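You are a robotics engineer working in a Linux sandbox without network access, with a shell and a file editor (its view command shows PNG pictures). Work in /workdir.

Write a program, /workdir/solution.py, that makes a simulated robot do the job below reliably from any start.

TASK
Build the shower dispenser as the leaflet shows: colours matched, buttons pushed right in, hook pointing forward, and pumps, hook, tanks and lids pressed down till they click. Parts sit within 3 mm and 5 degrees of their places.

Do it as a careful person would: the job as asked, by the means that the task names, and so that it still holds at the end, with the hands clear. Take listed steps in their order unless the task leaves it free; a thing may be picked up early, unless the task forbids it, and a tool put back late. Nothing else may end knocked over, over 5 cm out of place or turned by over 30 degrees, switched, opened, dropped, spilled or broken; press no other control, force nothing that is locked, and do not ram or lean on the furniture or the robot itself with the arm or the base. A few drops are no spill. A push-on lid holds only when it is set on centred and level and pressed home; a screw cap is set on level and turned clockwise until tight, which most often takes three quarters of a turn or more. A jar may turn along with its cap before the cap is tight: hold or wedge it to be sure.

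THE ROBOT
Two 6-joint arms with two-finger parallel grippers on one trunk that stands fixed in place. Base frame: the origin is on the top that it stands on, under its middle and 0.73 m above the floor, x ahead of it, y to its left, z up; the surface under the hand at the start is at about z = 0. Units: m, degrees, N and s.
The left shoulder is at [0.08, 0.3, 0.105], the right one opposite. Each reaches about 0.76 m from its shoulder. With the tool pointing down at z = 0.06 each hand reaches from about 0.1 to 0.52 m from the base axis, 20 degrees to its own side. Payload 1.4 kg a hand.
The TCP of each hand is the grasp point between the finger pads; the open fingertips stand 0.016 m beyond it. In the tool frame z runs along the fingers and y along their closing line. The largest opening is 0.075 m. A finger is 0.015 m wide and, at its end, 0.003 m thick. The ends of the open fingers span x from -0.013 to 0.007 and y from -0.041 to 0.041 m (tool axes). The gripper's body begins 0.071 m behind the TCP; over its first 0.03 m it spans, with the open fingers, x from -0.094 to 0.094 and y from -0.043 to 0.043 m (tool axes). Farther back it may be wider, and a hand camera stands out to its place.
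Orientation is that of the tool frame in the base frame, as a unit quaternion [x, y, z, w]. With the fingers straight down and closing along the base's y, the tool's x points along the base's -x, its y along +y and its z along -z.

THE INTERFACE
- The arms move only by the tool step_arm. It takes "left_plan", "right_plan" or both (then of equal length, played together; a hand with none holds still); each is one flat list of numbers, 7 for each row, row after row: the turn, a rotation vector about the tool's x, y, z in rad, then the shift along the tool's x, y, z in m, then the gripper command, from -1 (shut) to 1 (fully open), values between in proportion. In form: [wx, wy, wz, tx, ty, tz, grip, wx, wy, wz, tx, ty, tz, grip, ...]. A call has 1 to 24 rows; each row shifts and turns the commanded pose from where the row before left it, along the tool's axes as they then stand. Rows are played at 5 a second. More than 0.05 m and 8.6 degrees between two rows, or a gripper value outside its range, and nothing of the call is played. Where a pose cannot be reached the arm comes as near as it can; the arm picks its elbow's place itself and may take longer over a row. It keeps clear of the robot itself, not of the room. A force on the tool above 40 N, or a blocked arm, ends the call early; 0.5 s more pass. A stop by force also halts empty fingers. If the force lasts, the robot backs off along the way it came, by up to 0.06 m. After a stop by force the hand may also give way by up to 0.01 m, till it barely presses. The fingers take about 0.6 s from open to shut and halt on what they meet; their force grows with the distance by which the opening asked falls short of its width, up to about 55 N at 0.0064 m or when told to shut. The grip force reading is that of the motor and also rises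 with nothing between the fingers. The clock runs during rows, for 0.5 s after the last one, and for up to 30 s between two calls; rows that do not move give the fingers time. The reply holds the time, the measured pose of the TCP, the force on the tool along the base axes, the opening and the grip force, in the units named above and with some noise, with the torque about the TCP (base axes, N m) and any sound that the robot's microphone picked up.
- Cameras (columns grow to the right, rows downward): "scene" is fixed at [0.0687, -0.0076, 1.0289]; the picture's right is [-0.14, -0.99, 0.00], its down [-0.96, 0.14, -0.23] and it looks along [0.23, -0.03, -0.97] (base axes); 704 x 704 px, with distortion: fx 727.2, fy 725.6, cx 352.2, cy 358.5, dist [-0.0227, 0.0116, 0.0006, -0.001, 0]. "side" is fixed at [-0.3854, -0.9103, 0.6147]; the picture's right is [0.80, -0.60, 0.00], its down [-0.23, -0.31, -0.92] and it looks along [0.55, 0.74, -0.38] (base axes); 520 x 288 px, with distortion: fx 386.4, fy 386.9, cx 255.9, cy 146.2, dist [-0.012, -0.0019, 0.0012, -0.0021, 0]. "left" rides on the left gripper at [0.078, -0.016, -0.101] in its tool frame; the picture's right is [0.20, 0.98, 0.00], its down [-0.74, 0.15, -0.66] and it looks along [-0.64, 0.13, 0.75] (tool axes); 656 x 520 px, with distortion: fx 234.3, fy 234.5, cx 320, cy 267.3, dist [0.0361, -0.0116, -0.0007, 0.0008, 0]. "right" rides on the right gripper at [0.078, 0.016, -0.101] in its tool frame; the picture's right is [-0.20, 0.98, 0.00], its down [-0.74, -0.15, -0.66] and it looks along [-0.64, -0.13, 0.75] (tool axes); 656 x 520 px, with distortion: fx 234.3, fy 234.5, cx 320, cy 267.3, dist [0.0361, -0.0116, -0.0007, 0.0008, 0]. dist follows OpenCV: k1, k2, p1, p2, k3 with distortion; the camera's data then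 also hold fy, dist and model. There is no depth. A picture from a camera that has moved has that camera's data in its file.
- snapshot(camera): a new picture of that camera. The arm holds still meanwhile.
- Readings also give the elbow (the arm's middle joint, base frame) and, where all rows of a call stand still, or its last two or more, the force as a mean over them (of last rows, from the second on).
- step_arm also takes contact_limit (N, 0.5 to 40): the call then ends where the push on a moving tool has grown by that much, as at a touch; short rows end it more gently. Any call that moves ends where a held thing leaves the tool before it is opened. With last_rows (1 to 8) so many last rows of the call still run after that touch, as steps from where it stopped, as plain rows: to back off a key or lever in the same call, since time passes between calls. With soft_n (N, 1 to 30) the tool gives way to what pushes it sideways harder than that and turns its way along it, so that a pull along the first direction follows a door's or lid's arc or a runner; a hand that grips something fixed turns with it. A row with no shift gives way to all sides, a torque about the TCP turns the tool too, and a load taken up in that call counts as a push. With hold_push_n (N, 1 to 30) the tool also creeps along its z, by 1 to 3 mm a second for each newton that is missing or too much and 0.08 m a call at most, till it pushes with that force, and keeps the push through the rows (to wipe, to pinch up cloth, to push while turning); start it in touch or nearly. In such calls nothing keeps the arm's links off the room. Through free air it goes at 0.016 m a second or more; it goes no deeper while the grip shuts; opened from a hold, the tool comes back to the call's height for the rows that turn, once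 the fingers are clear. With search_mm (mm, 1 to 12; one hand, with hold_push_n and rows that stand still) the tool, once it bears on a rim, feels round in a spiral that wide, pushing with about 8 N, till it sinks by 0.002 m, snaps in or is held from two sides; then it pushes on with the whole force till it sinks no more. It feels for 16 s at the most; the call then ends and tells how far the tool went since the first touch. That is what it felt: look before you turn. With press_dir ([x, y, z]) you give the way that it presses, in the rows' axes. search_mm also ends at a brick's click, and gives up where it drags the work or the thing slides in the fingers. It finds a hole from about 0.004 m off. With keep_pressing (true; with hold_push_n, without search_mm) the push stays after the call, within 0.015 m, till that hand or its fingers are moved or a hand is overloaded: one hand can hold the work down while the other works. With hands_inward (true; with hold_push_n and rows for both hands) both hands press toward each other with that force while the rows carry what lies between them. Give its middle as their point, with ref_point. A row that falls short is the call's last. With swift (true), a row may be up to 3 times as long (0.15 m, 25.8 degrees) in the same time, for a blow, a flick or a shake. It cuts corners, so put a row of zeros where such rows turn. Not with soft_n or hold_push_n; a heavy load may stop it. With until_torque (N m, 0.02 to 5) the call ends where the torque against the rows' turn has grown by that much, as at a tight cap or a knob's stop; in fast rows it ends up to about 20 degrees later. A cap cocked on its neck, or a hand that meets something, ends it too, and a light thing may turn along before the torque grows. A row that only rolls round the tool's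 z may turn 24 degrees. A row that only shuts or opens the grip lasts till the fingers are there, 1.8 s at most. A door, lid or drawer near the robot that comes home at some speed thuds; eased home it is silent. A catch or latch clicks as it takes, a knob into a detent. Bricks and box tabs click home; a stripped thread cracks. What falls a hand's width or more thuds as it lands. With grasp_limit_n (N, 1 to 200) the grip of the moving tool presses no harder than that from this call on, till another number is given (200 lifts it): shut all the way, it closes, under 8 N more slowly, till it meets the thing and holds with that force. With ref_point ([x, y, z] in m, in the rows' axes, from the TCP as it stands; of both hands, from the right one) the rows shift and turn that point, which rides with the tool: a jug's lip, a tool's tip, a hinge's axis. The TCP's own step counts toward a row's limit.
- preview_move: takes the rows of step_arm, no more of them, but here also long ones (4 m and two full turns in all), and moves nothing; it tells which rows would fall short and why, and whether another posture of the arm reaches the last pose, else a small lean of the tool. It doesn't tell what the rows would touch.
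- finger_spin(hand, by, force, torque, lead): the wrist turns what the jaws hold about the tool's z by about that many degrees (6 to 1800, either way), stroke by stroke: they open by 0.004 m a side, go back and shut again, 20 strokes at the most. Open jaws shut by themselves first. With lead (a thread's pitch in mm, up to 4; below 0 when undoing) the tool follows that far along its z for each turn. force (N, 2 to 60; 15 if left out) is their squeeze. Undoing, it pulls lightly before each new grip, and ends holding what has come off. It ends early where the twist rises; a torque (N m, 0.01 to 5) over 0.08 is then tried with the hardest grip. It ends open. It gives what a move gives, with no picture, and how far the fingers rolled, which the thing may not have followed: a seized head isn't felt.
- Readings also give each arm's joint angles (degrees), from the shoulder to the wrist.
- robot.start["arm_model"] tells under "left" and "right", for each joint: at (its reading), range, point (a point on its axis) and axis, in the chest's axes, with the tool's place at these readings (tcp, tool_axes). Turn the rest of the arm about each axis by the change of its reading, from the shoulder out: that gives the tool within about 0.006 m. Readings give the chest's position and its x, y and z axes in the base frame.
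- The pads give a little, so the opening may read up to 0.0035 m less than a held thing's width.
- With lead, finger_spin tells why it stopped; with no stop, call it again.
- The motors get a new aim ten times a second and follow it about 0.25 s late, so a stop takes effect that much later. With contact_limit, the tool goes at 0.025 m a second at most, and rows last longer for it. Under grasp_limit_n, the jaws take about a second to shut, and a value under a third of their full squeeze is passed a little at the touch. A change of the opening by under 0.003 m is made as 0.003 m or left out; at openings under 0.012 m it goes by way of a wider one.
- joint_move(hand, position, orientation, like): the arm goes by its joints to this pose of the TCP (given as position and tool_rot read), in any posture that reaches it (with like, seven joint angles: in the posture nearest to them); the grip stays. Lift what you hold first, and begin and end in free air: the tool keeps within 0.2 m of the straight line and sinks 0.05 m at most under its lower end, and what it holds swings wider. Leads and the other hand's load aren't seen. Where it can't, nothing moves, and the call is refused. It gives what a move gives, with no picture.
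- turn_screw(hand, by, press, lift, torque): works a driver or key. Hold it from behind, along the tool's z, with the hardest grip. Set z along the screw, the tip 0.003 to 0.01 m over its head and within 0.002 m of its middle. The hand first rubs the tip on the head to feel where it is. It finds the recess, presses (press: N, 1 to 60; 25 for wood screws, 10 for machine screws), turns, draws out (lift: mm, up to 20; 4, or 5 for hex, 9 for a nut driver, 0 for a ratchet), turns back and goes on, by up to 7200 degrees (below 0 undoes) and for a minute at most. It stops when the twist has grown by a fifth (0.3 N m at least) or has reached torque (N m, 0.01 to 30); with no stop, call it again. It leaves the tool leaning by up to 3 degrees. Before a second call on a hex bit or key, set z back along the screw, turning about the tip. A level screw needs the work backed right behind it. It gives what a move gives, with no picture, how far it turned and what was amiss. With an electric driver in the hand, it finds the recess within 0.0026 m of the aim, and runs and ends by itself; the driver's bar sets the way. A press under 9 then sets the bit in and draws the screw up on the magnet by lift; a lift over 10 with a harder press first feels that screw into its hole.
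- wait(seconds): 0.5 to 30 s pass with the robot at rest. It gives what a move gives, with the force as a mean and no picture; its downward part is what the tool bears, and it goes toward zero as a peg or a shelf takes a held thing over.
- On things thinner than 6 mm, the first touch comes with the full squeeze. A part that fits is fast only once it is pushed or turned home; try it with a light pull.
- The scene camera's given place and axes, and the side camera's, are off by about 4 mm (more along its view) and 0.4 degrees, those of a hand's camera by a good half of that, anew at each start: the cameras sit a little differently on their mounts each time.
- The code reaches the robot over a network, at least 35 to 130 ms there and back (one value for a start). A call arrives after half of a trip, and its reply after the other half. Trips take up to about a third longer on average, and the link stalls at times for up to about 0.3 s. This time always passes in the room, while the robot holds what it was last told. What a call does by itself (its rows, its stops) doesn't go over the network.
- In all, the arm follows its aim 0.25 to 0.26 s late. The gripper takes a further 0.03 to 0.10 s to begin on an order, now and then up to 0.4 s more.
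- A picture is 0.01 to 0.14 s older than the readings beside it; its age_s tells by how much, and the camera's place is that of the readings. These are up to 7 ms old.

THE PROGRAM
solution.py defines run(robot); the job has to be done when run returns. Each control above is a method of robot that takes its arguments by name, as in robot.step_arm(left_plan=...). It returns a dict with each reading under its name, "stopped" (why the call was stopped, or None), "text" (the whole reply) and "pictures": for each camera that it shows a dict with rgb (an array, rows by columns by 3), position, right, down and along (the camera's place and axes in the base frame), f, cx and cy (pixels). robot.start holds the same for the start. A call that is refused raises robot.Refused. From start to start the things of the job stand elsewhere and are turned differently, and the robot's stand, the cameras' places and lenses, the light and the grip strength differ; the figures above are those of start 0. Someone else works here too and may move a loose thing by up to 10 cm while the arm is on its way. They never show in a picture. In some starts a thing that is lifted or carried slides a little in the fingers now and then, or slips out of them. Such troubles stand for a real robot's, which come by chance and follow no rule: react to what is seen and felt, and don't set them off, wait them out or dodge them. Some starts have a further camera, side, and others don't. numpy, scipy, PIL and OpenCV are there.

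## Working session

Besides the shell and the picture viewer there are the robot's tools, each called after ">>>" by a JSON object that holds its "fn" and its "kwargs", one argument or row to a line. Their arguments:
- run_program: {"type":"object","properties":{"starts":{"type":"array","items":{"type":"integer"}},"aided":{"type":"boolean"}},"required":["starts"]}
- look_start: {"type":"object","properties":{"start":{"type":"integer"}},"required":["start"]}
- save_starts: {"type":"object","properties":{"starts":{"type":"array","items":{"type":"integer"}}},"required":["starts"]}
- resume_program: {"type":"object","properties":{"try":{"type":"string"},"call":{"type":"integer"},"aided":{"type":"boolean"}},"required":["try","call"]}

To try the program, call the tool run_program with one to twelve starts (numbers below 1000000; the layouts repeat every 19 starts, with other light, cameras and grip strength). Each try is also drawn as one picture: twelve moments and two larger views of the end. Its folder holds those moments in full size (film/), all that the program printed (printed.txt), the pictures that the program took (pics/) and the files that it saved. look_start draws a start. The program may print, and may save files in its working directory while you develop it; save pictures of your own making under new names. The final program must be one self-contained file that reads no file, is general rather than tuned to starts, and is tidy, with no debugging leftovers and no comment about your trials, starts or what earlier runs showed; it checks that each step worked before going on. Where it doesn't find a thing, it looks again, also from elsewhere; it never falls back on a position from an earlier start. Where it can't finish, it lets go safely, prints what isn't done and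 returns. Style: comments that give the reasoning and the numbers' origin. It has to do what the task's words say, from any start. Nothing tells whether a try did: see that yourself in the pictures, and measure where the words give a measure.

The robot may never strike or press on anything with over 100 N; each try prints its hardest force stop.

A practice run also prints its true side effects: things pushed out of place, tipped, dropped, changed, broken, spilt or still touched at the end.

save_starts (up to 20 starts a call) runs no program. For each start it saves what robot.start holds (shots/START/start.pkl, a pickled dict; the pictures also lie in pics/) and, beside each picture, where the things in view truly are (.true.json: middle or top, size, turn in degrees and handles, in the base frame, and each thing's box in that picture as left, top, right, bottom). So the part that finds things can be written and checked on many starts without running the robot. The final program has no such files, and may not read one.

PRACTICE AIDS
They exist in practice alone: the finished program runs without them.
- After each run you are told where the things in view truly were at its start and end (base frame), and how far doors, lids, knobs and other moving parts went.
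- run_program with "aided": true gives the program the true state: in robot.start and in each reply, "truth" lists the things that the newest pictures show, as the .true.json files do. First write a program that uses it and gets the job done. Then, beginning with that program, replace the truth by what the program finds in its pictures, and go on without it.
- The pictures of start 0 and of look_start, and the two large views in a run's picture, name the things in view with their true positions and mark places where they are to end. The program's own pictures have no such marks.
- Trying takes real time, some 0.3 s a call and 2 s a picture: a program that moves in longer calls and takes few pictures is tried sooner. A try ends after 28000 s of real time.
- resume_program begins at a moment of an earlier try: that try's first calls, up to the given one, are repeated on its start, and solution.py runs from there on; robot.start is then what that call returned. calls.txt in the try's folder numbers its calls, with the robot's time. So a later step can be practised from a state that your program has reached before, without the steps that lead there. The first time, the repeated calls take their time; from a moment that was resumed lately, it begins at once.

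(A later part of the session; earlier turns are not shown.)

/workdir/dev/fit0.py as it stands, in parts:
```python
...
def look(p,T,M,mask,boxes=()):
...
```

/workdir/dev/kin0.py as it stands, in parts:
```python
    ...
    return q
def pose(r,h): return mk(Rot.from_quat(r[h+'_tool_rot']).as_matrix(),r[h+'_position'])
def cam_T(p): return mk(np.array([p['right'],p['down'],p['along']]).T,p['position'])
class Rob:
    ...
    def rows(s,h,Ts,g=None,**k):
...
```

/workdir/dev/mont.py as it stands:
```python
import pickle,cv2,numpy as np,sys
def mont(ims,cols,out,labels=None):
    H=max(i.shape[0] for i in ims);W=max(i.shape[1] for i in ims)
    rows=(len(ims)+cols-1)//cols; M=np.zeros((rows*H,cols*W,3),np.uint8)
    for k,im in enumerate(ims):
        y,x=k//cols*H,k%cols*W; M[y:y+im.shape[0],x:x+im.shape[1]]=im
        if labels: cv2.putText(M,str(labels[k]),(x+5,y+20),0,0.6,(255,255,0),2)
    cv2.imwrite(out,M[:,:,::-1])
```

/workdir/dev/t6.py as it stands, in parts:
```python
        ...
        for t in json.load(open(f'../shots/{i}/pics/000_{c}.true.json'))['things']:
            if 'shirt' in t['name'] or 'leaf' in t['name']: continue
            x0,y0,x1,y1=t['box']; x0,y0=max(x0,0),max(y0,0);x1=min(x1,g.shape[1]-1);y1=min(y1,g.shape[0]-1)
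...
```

View /workdir/v/a.png

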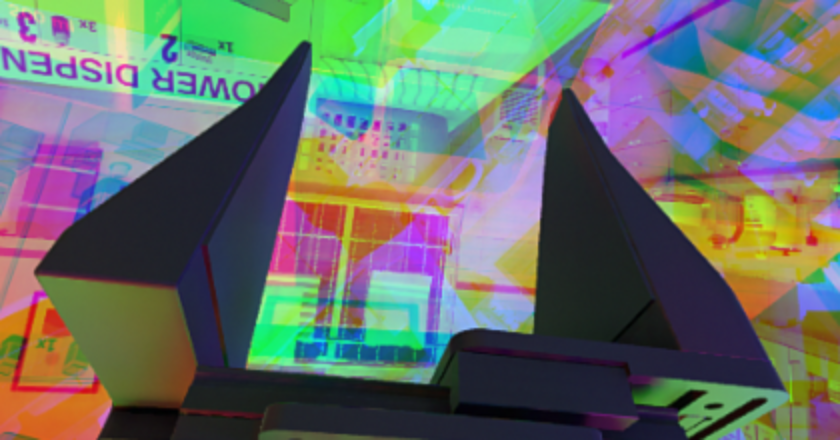

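View /workdir/v/b.png

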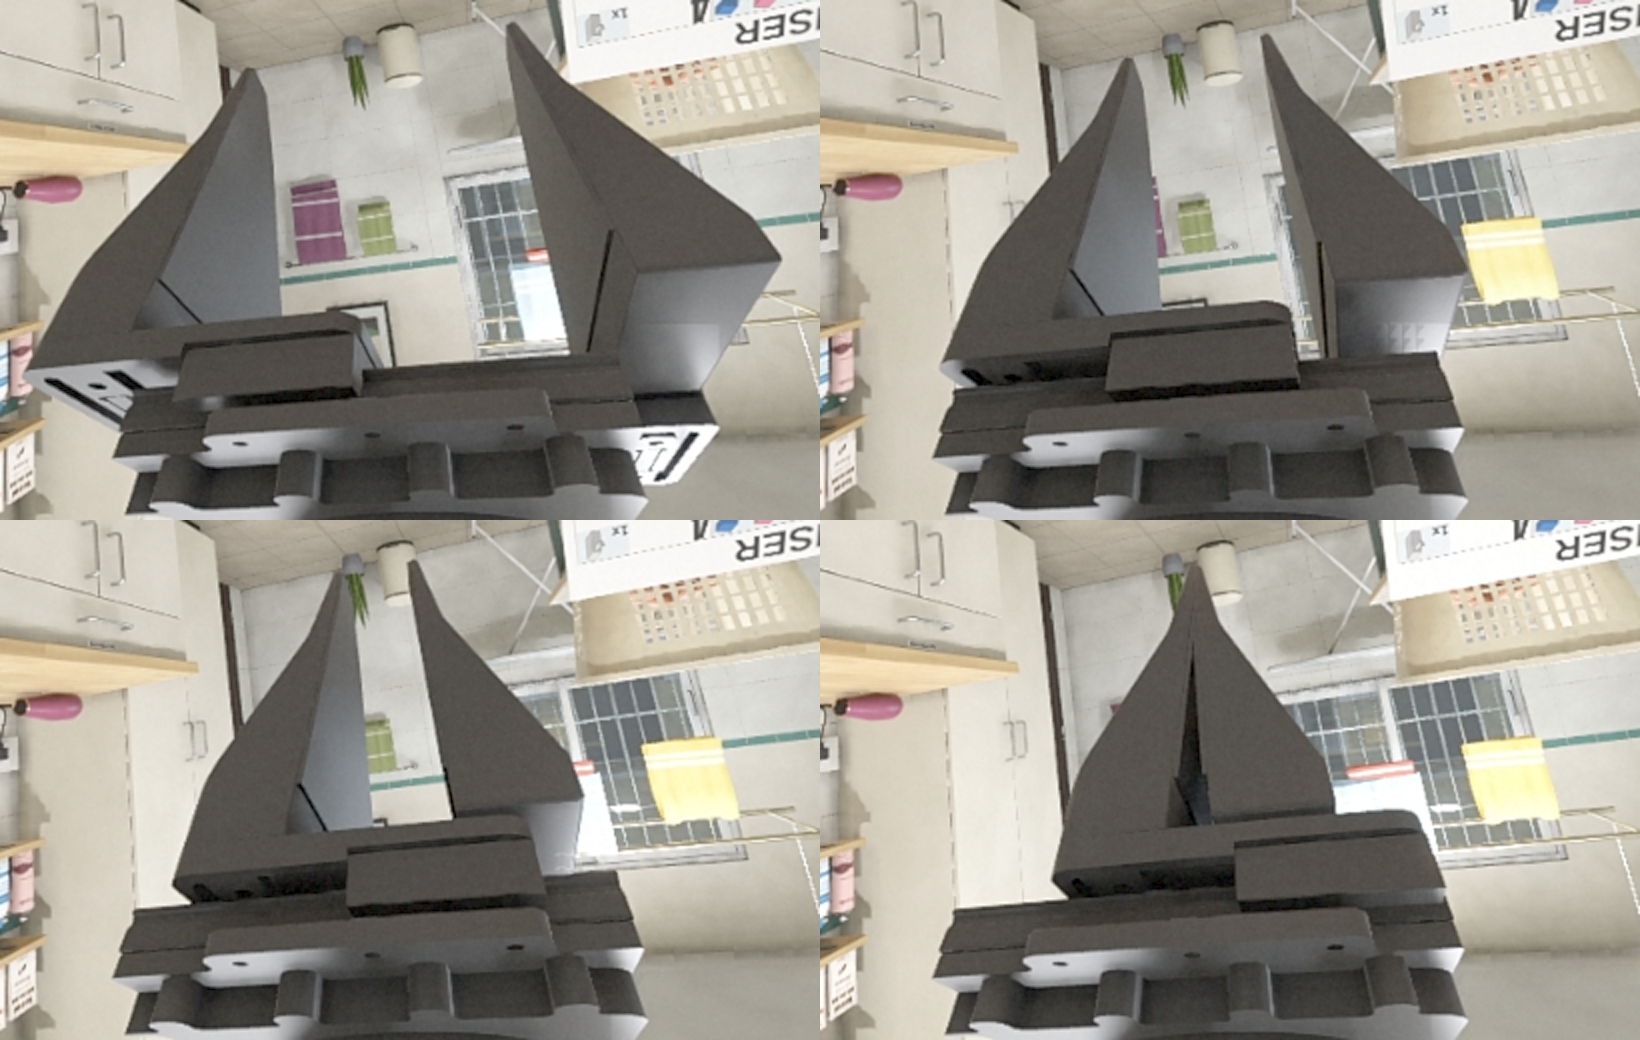

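```bash
cd /workdir/dev && sed -i "s/if 'shirt' in t\['name'\] or/if 'box' not in t or 'shirt' in t['name'] or/" t6.py && python3 t6.py && python3 -c "
import cv2,numpy as np
a=cv2.imread('../v/a.png');b=cv2.imread('../v/b.png'); a=cv2.resize(a,(720,720)); cv2.imwrite('../v/c.png',np.hstack([a,cv2.resize(b,(1280,720))]))"
```

```text
0 [210 208 210] [104  80  69] [211 157 186] 131.0
1 [237 236 239] [111  88  75] [240 204 222] 149.0
2 [245 250 244] [122  95  78] [245 189 213] 153.0
3 [220 221 215] [88 66 55] [221 135 166] 129.0
4 [249 242 234] [107  80  67] [251 224 228] 143.0
5 [248 250 250] [89 65 56] [243 158 196] 136.0Traceback (most recent call last):
  File "/workdir/dev/t6.py", line 16, in <module>
    for k in range(12 if c=='scene' else 25): put(g[np.random.randint(y0,y1+1),np.random.randint(x0,x1+1)].astype(float))
                                                                               ~~~~~~~~~~~~~~~~~^^^^^^^^^
  File "numpy/random/mtrand.pyx", line 796, in numpy.random.mtrand.RandomState.randint
  File "numpy/random/_bounded_integers.pyx", line 1334, in numpy.random._bounded_integers._rand_int64
ValueError: low >= high
```

```bash
cd /workdir/dev && sed -i "s/            for k in range(12 if/            if x1<x0 or y1<y0: continue\n            for k in range(12 if/" t6.py && python3 t6.py | tail -13 && python3 -c "
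import cv2,numpy as np
a=cv2.imread('../v/a.png');b=cv2.imread('../v/b.png'); a=cv2.resize(a,(720,720)); cv2.imwrite('../v/c.png',np.hstack([a,cv2.resize(b,(1280,720))]))"
```

```text
6 [255 255 249] [115  85  69] [254 160 192] 154.0
7 [255 255 255] [117  85  73] [247 181 213] 157.0
8 [255 255 253] [117  85  68] [250 184 208] 156.0
9 [241 231 222] [103  75  61] [230 143 168] 140.0
10 [255 254 247] [102  71  56] [248 193 208] 139.0
11 [253 253 254] [111  80  67] [250 209 226] 161.0
12 [252 250 241] [121  93  75] [244 179 198] 139.0
13 [244 230 225] [108  73  61] [244 176 197] 145.0
14 [255 254 246] [126  89  72] [252 176 201] 161.0
15 [249 245 242] [112  84  69] [244 168 197] 142.0
16 [221 216 211] [103  74  58] [218 141 166] 133.0
17 [238 231 227] [97 71 60] [245 151 185] 130.0
18 [183 178 177] [74 52 44] [179  97 127] 104.0
```

View /workdir/v/c.png

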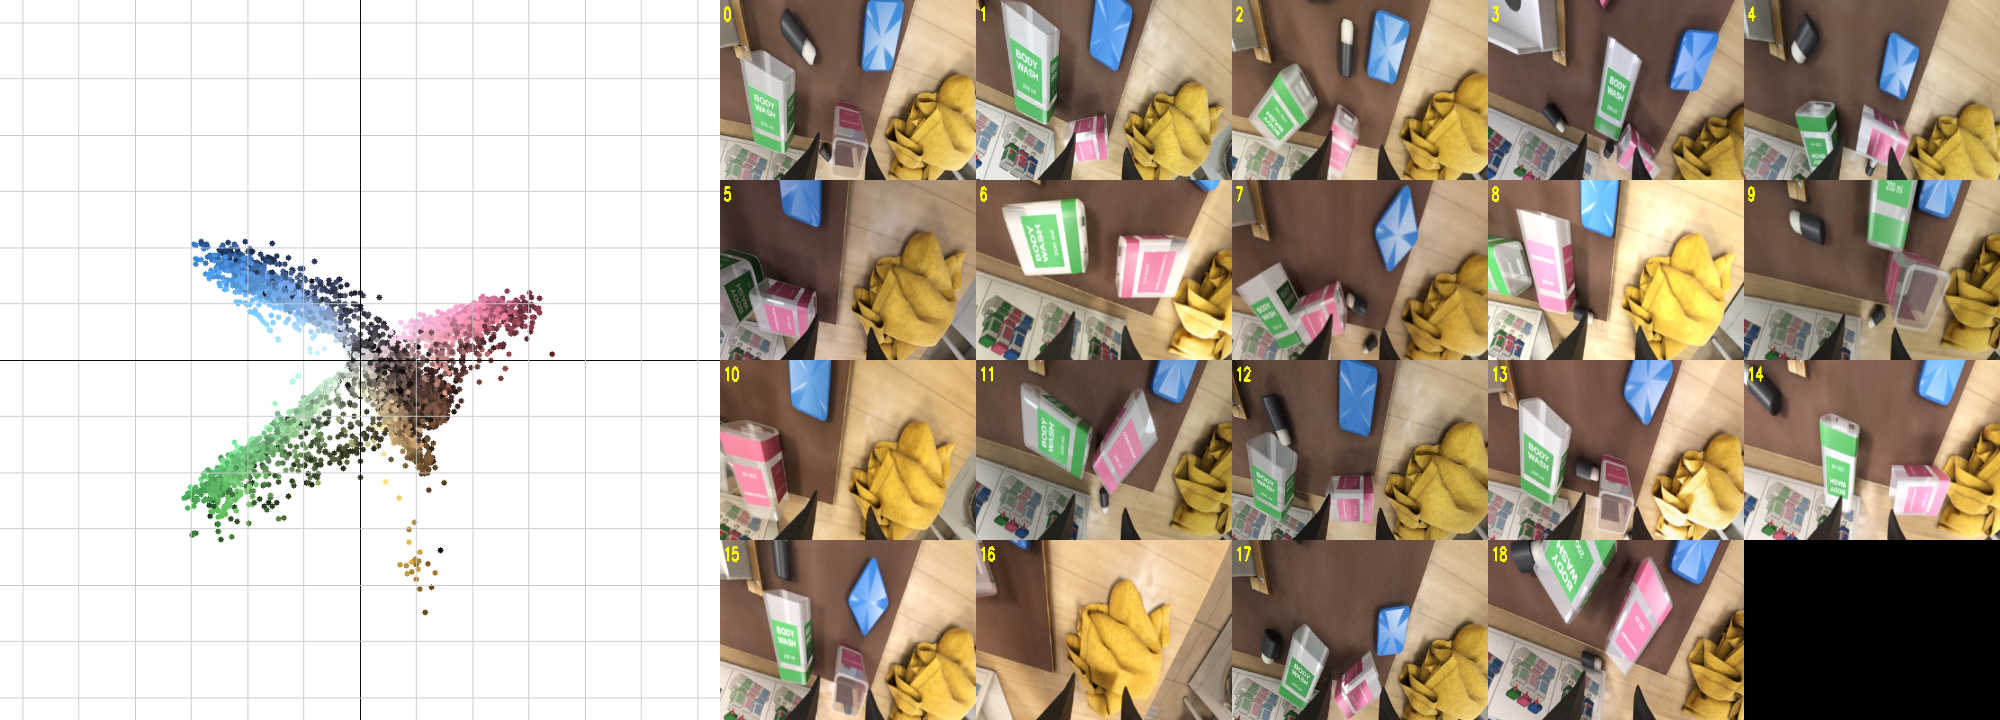

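```bash
mkdir -p /workdir/src && cd /workdir/src && cat > a_geometry.py <<'EOF'
import itertools
from dataclasses import dataclass

import cv2
import numpy as np
from scipy.spatial import ConvexHull
from scipy.spatial.transform import Rotation

MM, DEG = 0.001, np.pi / 180
X, Y, Z = np.eye(3)


# --------------------------------------------------------------------------
# Rigid motions. Poses are 4 x 4 matrices; all of these also take stacks.
# --------------------------------------------------------------------------

def rigid(turn=np.eye(3), place=np.zeros(3)):
    turn, place = np.asarray(turn, float), np.asarray(place, float)
    pose = np.zeros(np.broadcast_shapes(turn.shape[:-2], place.shape[:-1]) + (4, 4))
    pose[..., :3, :3], pose[..., :3, 3], pose[..., 3, 3] = turn, place, 1
    return pose


def shift(by):
    return rigid(place=by)


def spin(vector):
    """The pose that turns by a rotation vector."""
    vector = np.asarray(vector, float)
    turn = Rotation.from_rotvec(vector.reshape(-1, 3)).as_matrix()
    return rigid(turn.reshape(vector.shape[:-1] + (3, 3)))


def about(axis, angle):
    return spin(np.multiply.outer(angle, axis))


def inverse(pose):
    turn = np.swapaxes(pose[..., :3, :3], -1, -2)
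    return rigid(turn, -(turn @ pose[..., :3, 3:])[..., 0])


def twist(six):
    """The pose of a rotation vector and a shift, given as six numbers."""
    six = np.asarray(six, float)
    return shift(six[..., 3:]) @ spin(six[..., :3])


def untwist(pose):
    vector = Rotation.from_matrix(pose[..., :3, :3].reshape(-1, 3, 3)).as_rotvec()
    return np.concatenate([vector.reshape(pose.shape[:-2] + (3,)), pose[..., :3, 3]], -1)


def carry(pose, points):
    """Points (n x 3) of a frame, as seen from outside it."""
    return points @ np.swapaxes(pose[..., :3, :3], -1, -2) + pose[..., None, :3, 3]


def length(vectors):
    return np.linalg.norm(vectors, axis=-1)


def unit(vectors):
    vectors = np.asarray(vectors, float)
    return vectors / (length(vectors)[..., None] + 1e-12)


def apart(a, b):
    """The distance and the angle between two poses."""
    step = untwist(inverse(a) @ b)
    return length(step[..., 3:]), length(step[..., :3])


def spread(degrees, millimetres):
    """Standard deviations of a pose, from one or three numbers of each kind."""
    return np.r_[np.broadcast_to(degrees, 3) * DEG, np.broadcast_to(millimetres, 3) * MM]


# --------------------------------------------------------------------------
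# The arms. Joints: base yaw, shoulder, elbow, wrist pitch, wrist tilt, roll,
# signed alike for both arms. The lengths are those of robot.start["arm_model"].
# --------------------------------------------------------------------------

SIDE = {"left": 1, "right": -1}
OTHER = {"left": "right", "right": "left"}
SHOULDER_OUT, UPPER_ARM, FOREARM, WRIST = 0.020, 0.264, 0.2522, 0.074
FOREARM_BEND = 13.76 * DEG
TOOL = np.array([0.044, 0, 0.1663])  # the TCP, from where the tilt and roll axes cross
# The base could swing farther, but there is no work behind the robot.
LOWEST = np.array([-125, -88, 2, -88, -88, -118]) * DEG
HIGHEST = np.array([125, 118, 175, 88, 88, 118]) * DEG
FULL_GAP = 0.075


def arm_base(hand):
    return np.array([0.06, 0.3 * SIDE[hand], 0.105])


def links(hand, q):
    """The frames of the upper arm, forearm, wrist and tool at joint angles q."""
    q = np.asarray(q, float)
    upper = (shift(arm_base(hand)) @ about(Z, q[..., 0]) @ shift(SHOULDER_OUT * X)
             @ about(Y, q[..., 1]))
    fore = upper @ shift(UPPER_ARM * Z) @ about(Y, q[..., 2] - FOREARM_BEND)
    wrist = fore @ shift(FOREARM * Z) @ about(Y, q[..., 3] + FOREARM_BEND)
    tool = wrist @ shift(WRIST * Z) @ about(X, q[..., 4]) @ about(Z, q[..., 5]) @ shift(TOOL)
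    return upper, fore, wrist, tool


def forward(hand, q):
    return links(hand, q)[3]


def solve(hand, pose):
    """Joint angles, elbow up, for tool poses; NaN where the arm is too short."""
    turn = pose[..., :3, :3]
    crossing = pose[..., :3, 3] - turn @ TOOL - arm_base(hand)
    yaw = np.arctan2(crossing[..., 1], crossing[..., 0])
    cos, sin = np.cos(yaw)[..., None], np.sin(yaw)[..., None]
    outward = cos * turn[..., 0, :] + sin * turn[..., 1, :]
    sideways = cos * turn[..., 1, :] - sin * turn[..., 0, :]
    pitch = (np.arctan2(outward[..., 2], turn[..., 2, 2]) + np.pi / 2) % (2 * np.pi) - np.pi / 2
    tilt = -np.arcsin(np.clip(sideways[..., 2], -1, 1))
    roll = np.arctan2(sideways[..., 0], sideways[..., 1])
    out = length(crossing[..., :2]) - SHOULDER_OUT - WRIST * np.sin(pitch)
    up = crossing[..., 2] - WRIST * np.cos(pitch)
    bend = (out ** 2 + up ** 2 - UPPER_ARM ** 2 - FOREARM ** 2) / (2 * UPPER_ARM * FOREARM)
    bend = np.arccos(np.where(abs(bend) <= 1, bend, np.nan))
    shoulder = np.arctan2(out, up) - np.arctan2(FOREARM * np.sin(bend),
                                                UPPER_ARM + FOREARM * np.cos(bend))
    elbow = bend + FOREARM_BEND
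    return np.stack([yaw, shoulder, elbow, pitch - shoulder - elbow, tilt, roll], -1)


def jacobian(hand, q):
    """The tool's twist, in its own axes, for a small turn of each joint."""
    return untwist(inverse(forward(hand, q)) @ forward(hand, q + 1e-5 * np.eye(6))).T / 1e-5
EOF
cat > b_shapes.py <<'EOF'


# --------------------------------------------------------------------------
# Shapes of the kit, as edges to look for. Sizes are in mm, measured from
# close-ups. In every part's frame z is up and -x the front when it is built in.
# --------------------------------------------------------------------------

COLOURS = ("blue", "pink", "green")
LOOKS = COLOURS + ("light", "dark", "grey", "black", "white", "brown")


class Shape:
    """Sample points on edges, each with the look of its inner side, and convex solids."""

    def __init__(self, spacing):
        self.spacing, self.rows, self.solids, self.corners = spacing, [], [], np.zeros((0, 3))

    def edge(self, a, b, look, face, inward=None, hidden=(0, 0, 0)):
        """Seen while `face` is turned to the camera and `hidden` is not."""
        a, b = np.asarray(a, float), np.asarray(b, float)
        along, count = unit(b - a), max(1, round(length(b - a) / self.spacing))
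        inward = np.cross(face, along) if inward is None else inward
        for share in (np.arange(count) + 0.5) / count:
            self.rows.append([*(a + share * (b - a)) * MM, *along, *unit(inward), *face, *hidden,
                              LOOKS.index(look)])

    def patch(self, outline, look):
        """A flat mark; its outline runs anticlockwise as seen from outside."""
        face = unit(np.cross(outline[1] - outline[0], outline[2] - outline[1]))
        for a, b in zip(outline, np.roll(outline, -1, 0)):
            self.edge(a, b, look, face)

    def solid(self, points, look=None, where=lambda middle: True):
        """A convex solid: it hides what is behind it, and shows its silhouette."""
        hull = ConvexHull(points)
        self.solids.append(np.unique(hull.equations.round(6), axis=0) * [1, 1, 1, MM])
        self.corners = np.vstack([self.corners, points[hull.vertices] * MM])
        for corners, plane, beside in zip(hull.simplices, hull.equations, hull.neighbors):
            for k, other in enumerate(hull.equations[beside, :3]):
                a, b = points[np.delete(corners, k)]
                if look and plane[:3] @ other < 0.9999 and where((a + b) / 2):
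                    self.edge(a, b, look, plane[:3], -plane[:3] - other, other)

    def finish(self):
        table = np.array(self.rows).reshape(-1, 16)
        self.points, self.along, self.inward, self.face, self.hidden = np.hsplit(table[:, :15], 5)
        self.look = table[:, 15].astype(int)
        return self


def ring(radius, z, sides=24):
    angle = np.arange(sides) * 2 * np.pi / sides
    return np.c_[radius * np.cos(angle), radius * np.sin(angle), np.full(sides, z)]


def rounded(half_x, half_y, radius, z):
    angle = np.array([0, 30, 60, 90]) * DEG
    return np.array([[(half_x - radius) * sx + radius * np.cos(a + k * np.pi / 2),
                      (half_y - radius) * sy + radius * np.sin(a + k * np.pi / 2), z]
                     for k, (sx, sy) in enumerate([(1, 1), (-1, 1), (-1, -1), (1, -1)])
                     for a in angle])


def oblong(middle, u, v):
    return np.array([middle - u - v, middle + u - v, middle + u + v, middle - u + v])


def block(low, high):
    return np.array(list(itertools.product(*zip(low, high))), float)


def rod(a, b, radius):
    along = unit(np.subtract(b, a))
    circle = ring(radius, 0, 12) @ np.array([Y, np.cross(along, Y), along])
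    return np.vstack([circle + a, circle + b])


def pump_shape(r=9.5,zb=7,zc=20,rc=6.5,R=12):
    shape = Shape(3)
    shape.solid(np.vstack([ring(R, -23), ring(R, zb)]), "black")
    shape.solid(np.vstack([ring(r, zb), ring(r, zc), ring(rc, 23)]), "white")
    return shape.finish()


def button_shape(colour,hx=19,hy=18,c=0.7):
    shape = Shape(3)
    half = np.array([hx, hy, 11.0])
    shape.solid(np.vstack([block(-half + cut, half - cut) for cut in c * (1 - np.eye(3))]), colour)
    return shape.finish()


def lid_shape(colour,r=7,z0=-1,z1=7,c=2,p=23.5,h=27):
    shape = Shape(3)
    shape.solid(np.vstack([rounded(h, h, r, z0), rounded(h, h, r, z1), rounded(h-c, h-c, r-c, 9)]),
                colour)
    shape.solid(np.vstack([rounded(p, p, 4, -9), rounded(p, p, 4, z0)]), colour)
    return shape.finish()


def tank_shape(colour,r=7,b0=-45,b1=-29,l0=-20,l1=24,lw=18,h=27,hl=27.2):
    shape = Shape(4)
    shape.solid(np.vstack([rounded(h, h, r, -47.5), rounded(h, h, r, 47.5)]), "grey",
                where=lambda middle: not b0 < middle[2] < b1)
    for out in (X, Y, -X, -Y):
        side = np.cross(Z, out)
        shape.patch(oblong(hl * out + (l0+l1)/2 * Z, lw * side, (l1-l0)/2 * Z), colour)
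        for z, inward in ((b0, Z), (b1, -Z)):
            shape.edge(hl * out - 20 * side + z * Z, hl * out + 20 * side + z * Z, colour, out, inward)
    return shape.finish()


def hook_shape(h=22,w=12,zw=13,xw=-30,xt=-35,zt=24,r=3):
    shape = Shape(2.5)
    shape.solid(block([-w, -8, -h], [w, 8, h]))
    for out in (Y, -Y):
        shape.patch(oblong(8 * out, w * np.cross(Z, out), h * Z), "grey")
    shape.patch(oblong(h * Z, w * X, 8 * Y), "grey")
    shape.solid(rod([-w, 0, zw], [xw, 0, zw], r), "grey")
    shape.solid(rod([xw, 0, zw], [xt, 0, zt], r), "grey")
    return shape.finish()


# The body's frame lies on the table under the middle of its outline.
BOARD_TOP, DECK, FRONT, PLATE_TOP = 12, 62, -40.5, 102
BAY = {"blue": 77, "pink": 13, "green": -51}  # y of each colour's column
HOLE_X, SLOT, WINDOW_Z = 7.5, np.array([4.5, -97.5, DECK]), 38
BOARD = block([-134, -345.5, 0], [143, 371.5, BOARD_TOP])


def body_shape():
    shape = Shape(4)
    for colour, y in BAY.items():
        shape.patch(oblong(np.array([-29.4, y, DECK]), 7 * X, 28 * Y), colour)
        shape.patch(oblong(np.array([FRONT, y, 55.4]), -28 * Y, 4.4 * Z), colour)
        shape.patch(ring(12.5, DECK) + [HOLE_X, y, 0], "dark")
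        shape.patch(oblong(np.array([FRONT, y, WINDOW_Z]), -18.5 * Y, 11.4 * Z), "dark")
    shape.patch(oblong(SLOT, 12.5 * X, 8.5 * Y), "dark")
    shape.edge([FRONT, 106, DECK], [FRONT, -106, DECK], "light", Z)
    shape.edge([-36, -111, DECK], [36, -111, DECK], "light", Z)
    shape.edge([34, 111, DECK], [-36, 111, DECK], "light", Z)
    shape.edge([40.5, -106, DECK], [40.5, -86, DECK], "light", Z)
    shape.edge([FRONT, 90, BOARD_TOP], [FRONT, -90, BOARD_TOP], "grey", -X, Z)
    shape.solid(block([FRONT, -111, BOARD_TOP], [40.5, 111, DECK]))
    shape.solid(block([36.5, -84.5, DECK], [40.5, 106.5, PLATE_TOP]), "grey",
                where=lambda middle: middle[2] > PLATE_TOP - 1)
    return shape.finish()


def bench_shape():
    """The body with the board's outline, which steadies the tilt of a view."""
    shape = body_shape()
    shape.spacing = 12
    shape.patch(BOARD[[1, 5, 7, 3]], "brown")
    return shape.finish()


def finger_shape(gap):
    """Both fingers in the tool frame, as their own camera sees them."""
    shape = Shape(2)
    to_camera = unit([0.6, 0, -0.8])
    for side in (1, -1):
        def at(x, y, z):
            return np.array([x, side * (y + gap / MM / 2), z])
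        shape.edge(at(5.7, 3.1, 15), at(5.8, 7.5, -11), "dark", to_camera, -side * Y)
        shape.edge(at(5.8, 7.5, -11), at(6, 21.6, -45), "dark", to_camera, -side * Y)
        for _ in range(3):
            shape.edge(at(5.7, 0.6, 16.2), at(5.7, 2.2, 16.2), "dark", to_camera, -Z)
        shape.edge(at(-9, -0.15, 12), at(-38, 1.05, -21), "dark", to_camera, side * Y)
        for corners in ([(5.7, 0, 16.2), (5.7, 3, 16.2), (-6, 0, 16.2), (-6, 3, 16.2),
                         (6, 0, -11), (6, 7.5, -11), (-29, 0, -11), (-29, 7.5, -11)],
                        [(6, 0, -11), (6, 7.5, -11), (-29, 0, -11), (-29, 7.5, -11),
                         (7, 2, -68), (7, 30, -62), (-75, 2, -62), (-75, 30, -62)]):
            shape.solid(np.array([at(*corner) for corner in corners]))
    shape.solid(block([-95, -70, -110], [10, 70, -64]))
    return shape.finish()
EOF
cat > c_vision.py <<'EOF'


# --------------------------------------------------------------------------
# Vision: fitting a shape's edges to pictures.
# --------------------------------------------------------------------------

def soft(value, width):
    return 1 / (1 + np.exp(np.clip(-value / width, -20, 20)))


def sample(image, pixels):
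    """Bilinear look-up of an n x m array of pixels."""
    return cv2.remap(image, pixels.astype(np.float32), None, cv2.INTER_LINEAR,
                     borderMode=cv2.BORDER_REPLICATE)


def given_pose(picture):
    axes = np.array([picture["right"], picture["down"], picture["along"]]).T
    return rigid(Rotation.from_matrix(axes).as_matrix(), picture["position"])


class View:
    """A picture, its camera's pose, and how much each pixel has each look."""

    def __init__(self, picture, pose, solids=()):
        self.pose, self.solids = pose, list(solids)
        self.rgb = picture["rgb"].astype(np.float32)
        self.focal = np.array([picture["f"], picture.get("fy", picture["f"])])
        self.centre = np.array([picture["cx"], picture["cy"]])
        self.lens = np.array(picture.get("dist", np.zeros(5)), float)
        self.size = np.array(self.rgb.shape[1::-1])
        # Ratios of the channels stay put when the light changes. As logarithms
        # (red / green, blue / green), the board is at (0.31, -0.16).
        red, green, blue = np.log(cv2.GaussianBlur(self.rgb, (0, 0), 0.7) + 8).transpose(2, 0, 1)
        u, v, level = red - green, blue - green, (red + green + blue) / 3
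        board = (abs(u - 0.31) < 0.12) & (abs(v + 0.16) < 0.12) & (abs(level - 4.45) < 0.45)
        middle = 4.5
        if board.mean() > 0.02:
            u, v = u - np.median(u[board]) + 0.31, v - np.median(v[board]) - 0.16
            middle = np.median(level[board])
        colours = [soft(np.minimum(v - u - 0.3, -u - 0.12), 0.05),
                   soft(np.minimum(u - 0.17, 2 * v - 0.07), 0.04),
                   soft(np.minimum(-u, -v) - 0.13, 0.04)]
        grey = soft(0.23 - u + v, 0.05) * (1 - np.max(colours, 0))
        bright = soft(level - middle - 0.2, 0.1)
        brown = soft(u - 0.22, 0.03) * soft(-v, 0.03) * soft(middle + 0.5 - level, 0.1)
        self.looks = np.array(colours + [2 * level, -2 * level, grey, grey * (1 - bright),
                                         grey * bright, brown], np.float32)

    def project(self, points):
        local = (points - self.pose[:3, 3]) @ self.pose[:3, :3]
        flat = local[..., :2] / np.maximum(local[..., 2:], 0.01)
        x, y = flat[..., 0], flat[..., 1]
        k1, k2, p1, p2, k3 = self.lens
        r2 = np.minimum(x * x + y * y, 3.6)  # the lens model folds back beyond the corners
        gain = 1 + r2 * (k1 + r2 * (k2 + r2 * k3))
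        bent = np.stack([x * gain + 2 * p1 * x * y + p2 * (r2 + 2 * x * x),
                         y * gain + 2 * p2 * x * y + p1 * (r2 + 2 * y * y)], -1)
        return bent * self.focal + self.centre

    def at_height(self, pixels, z):
        """Where the rays of these pixels meet a level plane."""
        flat = cv2.undistortPoints(((pixels - self.centre) / self.focal).reshape(-1, 1, 2),
                                   np.eye(3), self.lens)[:, 0]
        rays = np.c_[flat, np.ones(len(flat))] @ self.pose[:3, :3].T
        eye = self.pose[:3, 3]
        return eye + rays * ((z - eye[2]) / np.minimum(rays[:, 2], -1e-3))[:, None]

    def sees(self, points, solids=()):
        """Which points are in the picture, with no solid in front of them."""
        pixels, eye = self.project(points), self.pose[:3, 3]
        seen = ((pixels > 3) & (pixels < self.size - 4)).all(1)
        seen &= (points - eye) @ self.pose[:3, 2] > 0.02
        for planes in self.solids + list(solids):
            start = planes[:, :3] @ eye + planes[:, 3]
            rate = (points[seen] - eye) @ planes[:, :3].T
            share = -start / np.where(abs(rate) < 1e-12, 1e-12, rate)
            enter = np.where(rate < 0, share, 0).max(1)
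            leave = np.where(rate >= 0, share, 1).min(1)
            seen[seen] = np.maximum(enter, 0) >= np.minimum(leave, 1)
        return seen

    def edges(self, shape, pose, solids=()):
        """The edge samples in sight: numbers, points, pixels and inward normals."""
        to_eye = unit(carry(inverse(pose), self.pose[None, :3, 3]) - shape.points)
        least = np.where(shape.hidden.any(1), 0, 0.15)  # marks blur at a grazing angle
        index = np.flatnonzero(((shape.face * to_eye).sum(1) > least)
                               & ((shape.hidden * to_eye).sum(1) <= 0))
        points = carry(pose, shape.points[index])
        seen = self.sees(points, list(solids) + placed(shape, pose, -0.4 * MM))
        index, points = index[seen], points[seen]
        pixels = self.project(points)
        along, inward = (self.project(points + 1e-4 * way[index] @ pose[:3, :3].T) - pixels
                         for way in (shape.along, shape.inward))
        normals = unit(along[:, ::-1] * [-1, 1])
        return index, points, pixels, normals * np.sign((normals * inward).sum(1))[:, None]

    def contrast(self, looks, pixels, normals, reach):
        """How much more of its look lies inside each edge than outside it."""
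        inner, outer = (np.clip(np.rint(pixels + way * reach * normals), 0, self.size - 1).astype(int)
                        for way in (1, -1))
        return np.clip(self.looks[looks, inner[..., 1], inner[..., 0]]
                       - self.looks[looks, outer[..., 1], outer[..., 0]], -0.5, 1)

    def search(self, looks, pixels, normals, reach):
        """The offset of the best edge along each normal, and its strength (0 to 1)."""
        offsets = np.arange(-round(2 * reach), round(2 * reach) + 1) / 2
        line = pixels[:, None] + offsets[:, None] * normals[:, None]
        across = normals[:, None]
        step = length(sample(self.rgb, line + across / 2) - sample(self.rgb, line - across / 2))
        match = sum(self.contrast(looks[:, None], line, across, r) for r in (1.6, 2.8)) / 2
        strength = np.clip(1.3 * match, 0, 1) * np.minimum(1.3 * step / (step + 10), 1)
        peak = (step[:, 1:-1] >= step[:, 2:]) & (step[:, 1:-1] > step[:, :-2])
        strength = strength[:, 1:-1] * peak
        best = (strength * np.exp(-0.5 * (offsets[1:-1] / reach) ** 2)).argmax(1)
        row = np.arange(len(best))
        a, b, c = (step[row, best + k] for k in range(3))
        fine = np.clip(0.5 * (a - c) / np.minimum(a - 2 * b + c, -1e-6), -1, 1)
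        return offsets[best + 1] + fine / 2, strength[row, best]

    def slopes(self, points, normals, frame):
        """Pixels that each edge moves along its normal for a twist in `frame`."""
        local = (points - self.pose[:3, 3]) @ self.pose[:3, :3]
        pull = normals * self.focal / local[:, 2:]
        pull = np.c_[pull, -(pull * local[:, :2]).sum(1) / local[:, 2]]
        pull = pull @ self.pose[:3, :3].T @ frame[:3, :3]
        return np.c_[np.cross(carry(inverse(frame), points), pull), pull]


def placed(shape, pose, grow=1.5 * MM):
    """A shape's solids at a pose, as planes."""
    back = inverse(pose)
    return [planes @ back - [0, 0, 0, grow] for planes in shape.solids]


@dataclass
class Fit:
    pose: np.ndarray
    score: float        # the share of the edges in sight that were found in place
    count: int          # edge samples in sight
    weight: np.ndarray  # what the pictures tell of a twist in the fit's frame (1 / covariance)


def fit(views, shape, guess, sigma, frame=None, solids=()):
    """The pose of a shape that is off `guess` by about `sigma`, a twist in `frame`."""
    frame = shift(guess[:3, 3]) if frame is None else frame
    local = inverse(frame) @ guess
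    rng = np.random.default_rng(0)

    def sightings(six):
        pose = frame @ twist(six) @ local
        found = [(view, *view.edges(shape, pose, solids)) for view in views]
        return [entry for entry in found if len(entry[1])]

    def doubt(found, sigma):
        """By how many pixels the edges may be off."""
        return max([np.sqrt(((view.slopes(points, normals, frame) * sigma) ** 2).sum(1).mean())
                    for view, _, points, _, normals in found], default=0)

    # Far off, nearest edges mislead: draw poses and keep the best, in rounds.
    six, width = np.zeros(6), sigma
    found = sightings(six)
    for _ in range(7):
        off = doubt(found, width)
        if off < 1.5:
            break
        draws = six + width * np.r_[np.zeros((1, 6)), rng.normal(size=(300, 6))]
        poses, merit = frame @ twist(draws) @ local, -0.7 * ((draws / sigma) ** 2).sum(1)
        for view, index, _, _, normals in found:
            pick = rng.permutation(len(index))[:200]
            pixels = view.project(carry(poses, shape.points[index[pick]]))
            for reach in (2, np.clip(off / 2, 3, 7)):
                merit += view.contrast(shape.look[index[pick]], pixels, normals[pick], reach).sum(1) / 2
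        best = draws[np.argsort(-merit)[:15]]
        six, width = best[:7].mean(0), 0.25 * width + 0.75 * best.std(0)
        found = sightings(six)

    # Then Gauss-Newton on the distances to the edges, searching ever nearer.
    weight, hits = np.zeros((6, 6)), [np.zeros(0)]
    for reach in (6, 4, 3, 2.5, 2, 2):
        if not found:
            break
        reach = min(reach, 2 + 2 * doubt(found, sigma))
        slope, offset, strength = (np.concatenate(column) for column in zip(*[
            (view.slopes(points, normals, frame), *view.search(shape.look[index], pixels, normals, reach))
            for view, index, points, pixels, normals in found]))
        step = np.zeros(6)
        for _ in range(4):
            miss = offset - slope @ step
            trust = strength / (1 + (miss / (reach / 4)) ** 2) / (reach / 3) ** 2
            weight = slope.T @ (trust[:, None] * slope)
            step = np.linalg.solve(weight + np.diag(sigma ** -2.0),
                                   slope.T @ (trust * offset) - six / sigma ** 2)
        hits = [strength * np.exp(-0.5 * ((offset - slope @ step) / 0.8) ** 2)]
        six = untwist(twist(step) @ twist(six))
        found = sightings(six)
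    hits = hits[0]
    return Fit(frame @ twist(six) @ local, hits.sum() / max(len(hits), 1), len(hits), weight)
EOF
cat > ../dev/load.py <<'EOF'
import glob,os,pickle,json,time,sys
_src=''.join(open(f).read() for f in sorted(glob.glob('/workdir/src/*.py')))
open('/tmp/core_%d.py'%os.getuid(),'w').write(_src)
exec(compile(_src,'/tmp/core_%d.py'%os.getuid(),'exec'))
from mont import mont
np.set_printoptions(suppress=True,linewidth=170,precision=2)
def read_pose(r,h): return rigid(Rotation.from_quat(r[h+'_tool_rot']).as_matrix(),r[h+'_position'])
def overlay(view,items,s=2,crop=None,solids=(),gamma=0.8):
    im=cv2.resize((255*(view.rgb/255)**gamma).astype(np.uint8),None,fx=s,fy=s,interpolation=cv2.INTER_CUBIC); U=[]
    for k,(sh,T) in enumerate(items):
        _,_,px,_=view.edges(sh,T,solids); U.append(px)
        for u in px: cv2.circle(im,tuple(np.round(((u+.5)*s-.5)*16).astype(int)),14,(255,0,0) if k==0 else (255,255,0),-1,cv2.LINE_AA,4)
    if crop and len(U[0]):
        c=(U[0].min(0)+U[0].max(0))/2*s; x,y=np.clip(c-crop/2,0,np.array(im.shape[1::-1])-crop).astype(int); im=im[y:y+crop,x:x+crop]
    return im
def sixs(v): return '['+' '.join('%6.2f'%a for a in np.r_[v[:3]/DEG,v[3:]/MM])+']'
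EOF
cd ../dev; cat > t7.py <<'EOF'
from load import *
P=pickle.load(open('../runs/003_start0/log.pkl','rb'))['pics']
OFFS={'left':np.array([-2.3,-0.12,0.04,-0.64,-4.27,-0.92])*DEG,'right':np.array([0.99,-0.37,0.91,-1.03,2.13,3.42])*DEG}
B=shift([0.318,0.012,0]); bench=bench_shape(); V={}; mounts={}
for i,p in enumerate(P[:31]):
    h=p['cam']
    if h not in SIDE: continue
    H0=read_pose(p['state'],h); C=inverse(H0)@given_pose(p['pic']); H=forward(h,solve(h,H0)+OFFS[h]); fs=finger_shape(p['state'][h+'_finger_gap'])
    t=time.time(); v=View(p['pic'],C); t1=time.time()
    f=fit([v],fs,np.eye(4),spread(0.25,[1.7,1.7,3]),C); C=inverse(f.pose)@C; t2=time.time()
    v=View(p['pic'],H@C,placed(fs,H)); g=fit([v],bench,B,spread(0.6,3),H); d=B@inverse(g.pose); v.pose=d@v.pose; v.solids=placed(fs,d@H); V[i]=v
    print(i,h,'%.2f'%f.score,np.round(C[:3,3]*1000,1),'%.2f %d'%(g.score,g.count),sixs(untwist(inverse(H)@d@H)),'%.2f %.2f %.2f'%(t1-t,t2-t1,time.time()-t2))
pickle.dump({i:v.pose for i,v in V.items()},open('cams3.pkl','wb'))
EOF
python3 t7.py
```

```text
2 right 0.97 [  78.9   16.7 -101. ] 0.70 245 [  0.43  -0.22   0.17   1.12  -2.33  -1.75] 0.05 0.04 0.13
3 right 0.97 [  78.8   16.9 -101.1] 0.76 137 [  0.04  -0.15   0.01  -0.42  -0.51  -4.54] 0.03 0.03 0.12
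4 right 0.96 [  79.    16.8 -101. ] 0.70 529 [  0.43  -0.34   0.07   1.62  -1.99  -1.42] 0.03 0.04 0.14
5 right 0.89 [  79.1   16.7 -101.1] 0.77 500 [  0.40  -0.01   0.42   1.81  -0.33  -1.69] 0.03 0.03 0.11
6 right 0.85 [  79.    17.1 -101.1] 0.76 447 [  0.36   0.61  -0.45   1.27   3.38   0.63] 0.02 0.03 0.14
7 right 0.94 [  78.9   16.7 -101. ] 0.83 393 [  0.22  -0.66  -0.09  -0.76   0.03  -5.00] 0.02 0.03 0.16
8 right 0.75 [  78.9   17.  -101.3] 0.75 415 [  0.50   0.01   0.07  -0.53   1.24  -3.01] 0.02 0.04 0.14
9 right 0.97 [  78.9   17.  -101. ] 0.79 50 [ -0.73   0.41   0.22   0.48  -0.89  -5.42] 0.02 0.04 0.09
10 right 0.88 [  78.9   16.8 -101. ] 0.63 84 [ -0.02  -0.01   0.73   0.90  -1.03  -3.16] 0.03 0.05 0.11
11 right 0.97 [  78.9   17.  -100.9] 0.86 356 [  0.12  -0.11   0.40  -0.72   0.45  -3.30] 0.01 0.02 0.07
12 right 0.87 [  79.    16.8 -101.1] 0.71 207 [ -0.41  -0.61   0.33   0.93  -0.22  -4.54] 0.01 0.02 0.07
13 right 0.97 [  78.9   16.9 -100.9] 0.49 44 [ -0.14  -0.14   0.26  -2.44  -0.84  -1.35] 0.01 0.01 0.04
14 right 0.95 [  79.    16.6 -101. ] 0.65 38 [ -0.03  -0.09   0.43  -0.14  -2.29  -3.41] 0.01 0.02 0.04
15 right 0.96 [  78.8   16.9 -101. ] 0.70 339 [  1.02  -0.60   0.03   0.96  -0.38  -6.50] 0.01 0.02 0.07
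16 right 0.95 [  78.9   17.  -101. ] 0.86 324 [  0.50  -0.64   0.42   0.71   0.62  -4.67] 0.02 0.03 0.12
17 right 0.96 [  79.    16.9 -100.9] 0.76 45 [ -0.50  -0.25   0.50  -1.69  -2.66  -2.00] 0.02 0.03 0.08
18 right 0.95 [  78.9   16.7 -101. ] 0.59 25 [ -0.11  -0.04   0.29  -3.02  -0.59  -0.84] 0.02 0.03 0.06
19 right 0.91 [  78.9   17.  -101. ] 0.56 274 [  0.67  -0.61   0.22   0.30  -1.66  -7.06] 0.01 0.02 0.07
20 right 0.97 [  79.    16.7 -100.9] 0.70 85 [  0.19   0.31   0.56  -1.61  -0.90  -3.48] 0.01 0.01 0.05
21 right 0.97 [  78.8   16.9 -101. ] 0.67 46 [ -0.36  -0.04   0.41   0.01  -0.58  -4.24] 0.01 0.02 0.05
22 left 0.98 [  79.4  -15.8 -101.8] 0.78 356 [ -0.18  -0.12  -0.25  -0.46   2.16   0.38] 0.01 0.02 0.10
23 left 0.87 [  79.3  -15.9 -101.8] 0.81 366 [  0.14   0.34   0.40   0.18   0.35  -0.43] 0.02 0.03 0.11
24 left 0.84 [  79.3  -15.9 -101.7] 0.73 551 [  0.33   0.74   0.03  -0.39  -0.31   2.31] 0.01 0.02 0.07
25 left 0.95 [  79.4  -15.9 -101.6] 0.34 40 [ -0.39   0.03   0.11   0.17   1.79  -1.75] 0.01 0.01 0.04
26 left 0.70 [  79.5  -15.6 -101.8] 0.81 52 [  0.11  -0.76  -0.69  -0.30  -2.01  -0.18] 0.01 0.01 0.05
27 left 0.83 [  79.2  -15.8 -101.8] 0.88 380 [  0.22   0.15  -0.22  -1.52  -1.12  -1.61] 0.01 0.01 0.06
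28 left 0.86 [  79.4  -16.1 -101.9] 0.47 51 [  0.00   0.39  -0.32   2.69   1.60  -3.02] 0.01 0.02 0.05
29 left 0.97 [  79.5  -15.8 -101.7] 0.53 46 [ -0.24  -0.25  -0.75  -0.69   1.95  -0.68] 0.01 0.02 0.05
30 left 0.95 [  79.4  -15.7 -101.7] 0.65 560 [ -0.15  -0.37  -0.04   0.82  -1.14  -2.49] 0.02 0.02 0.13
```

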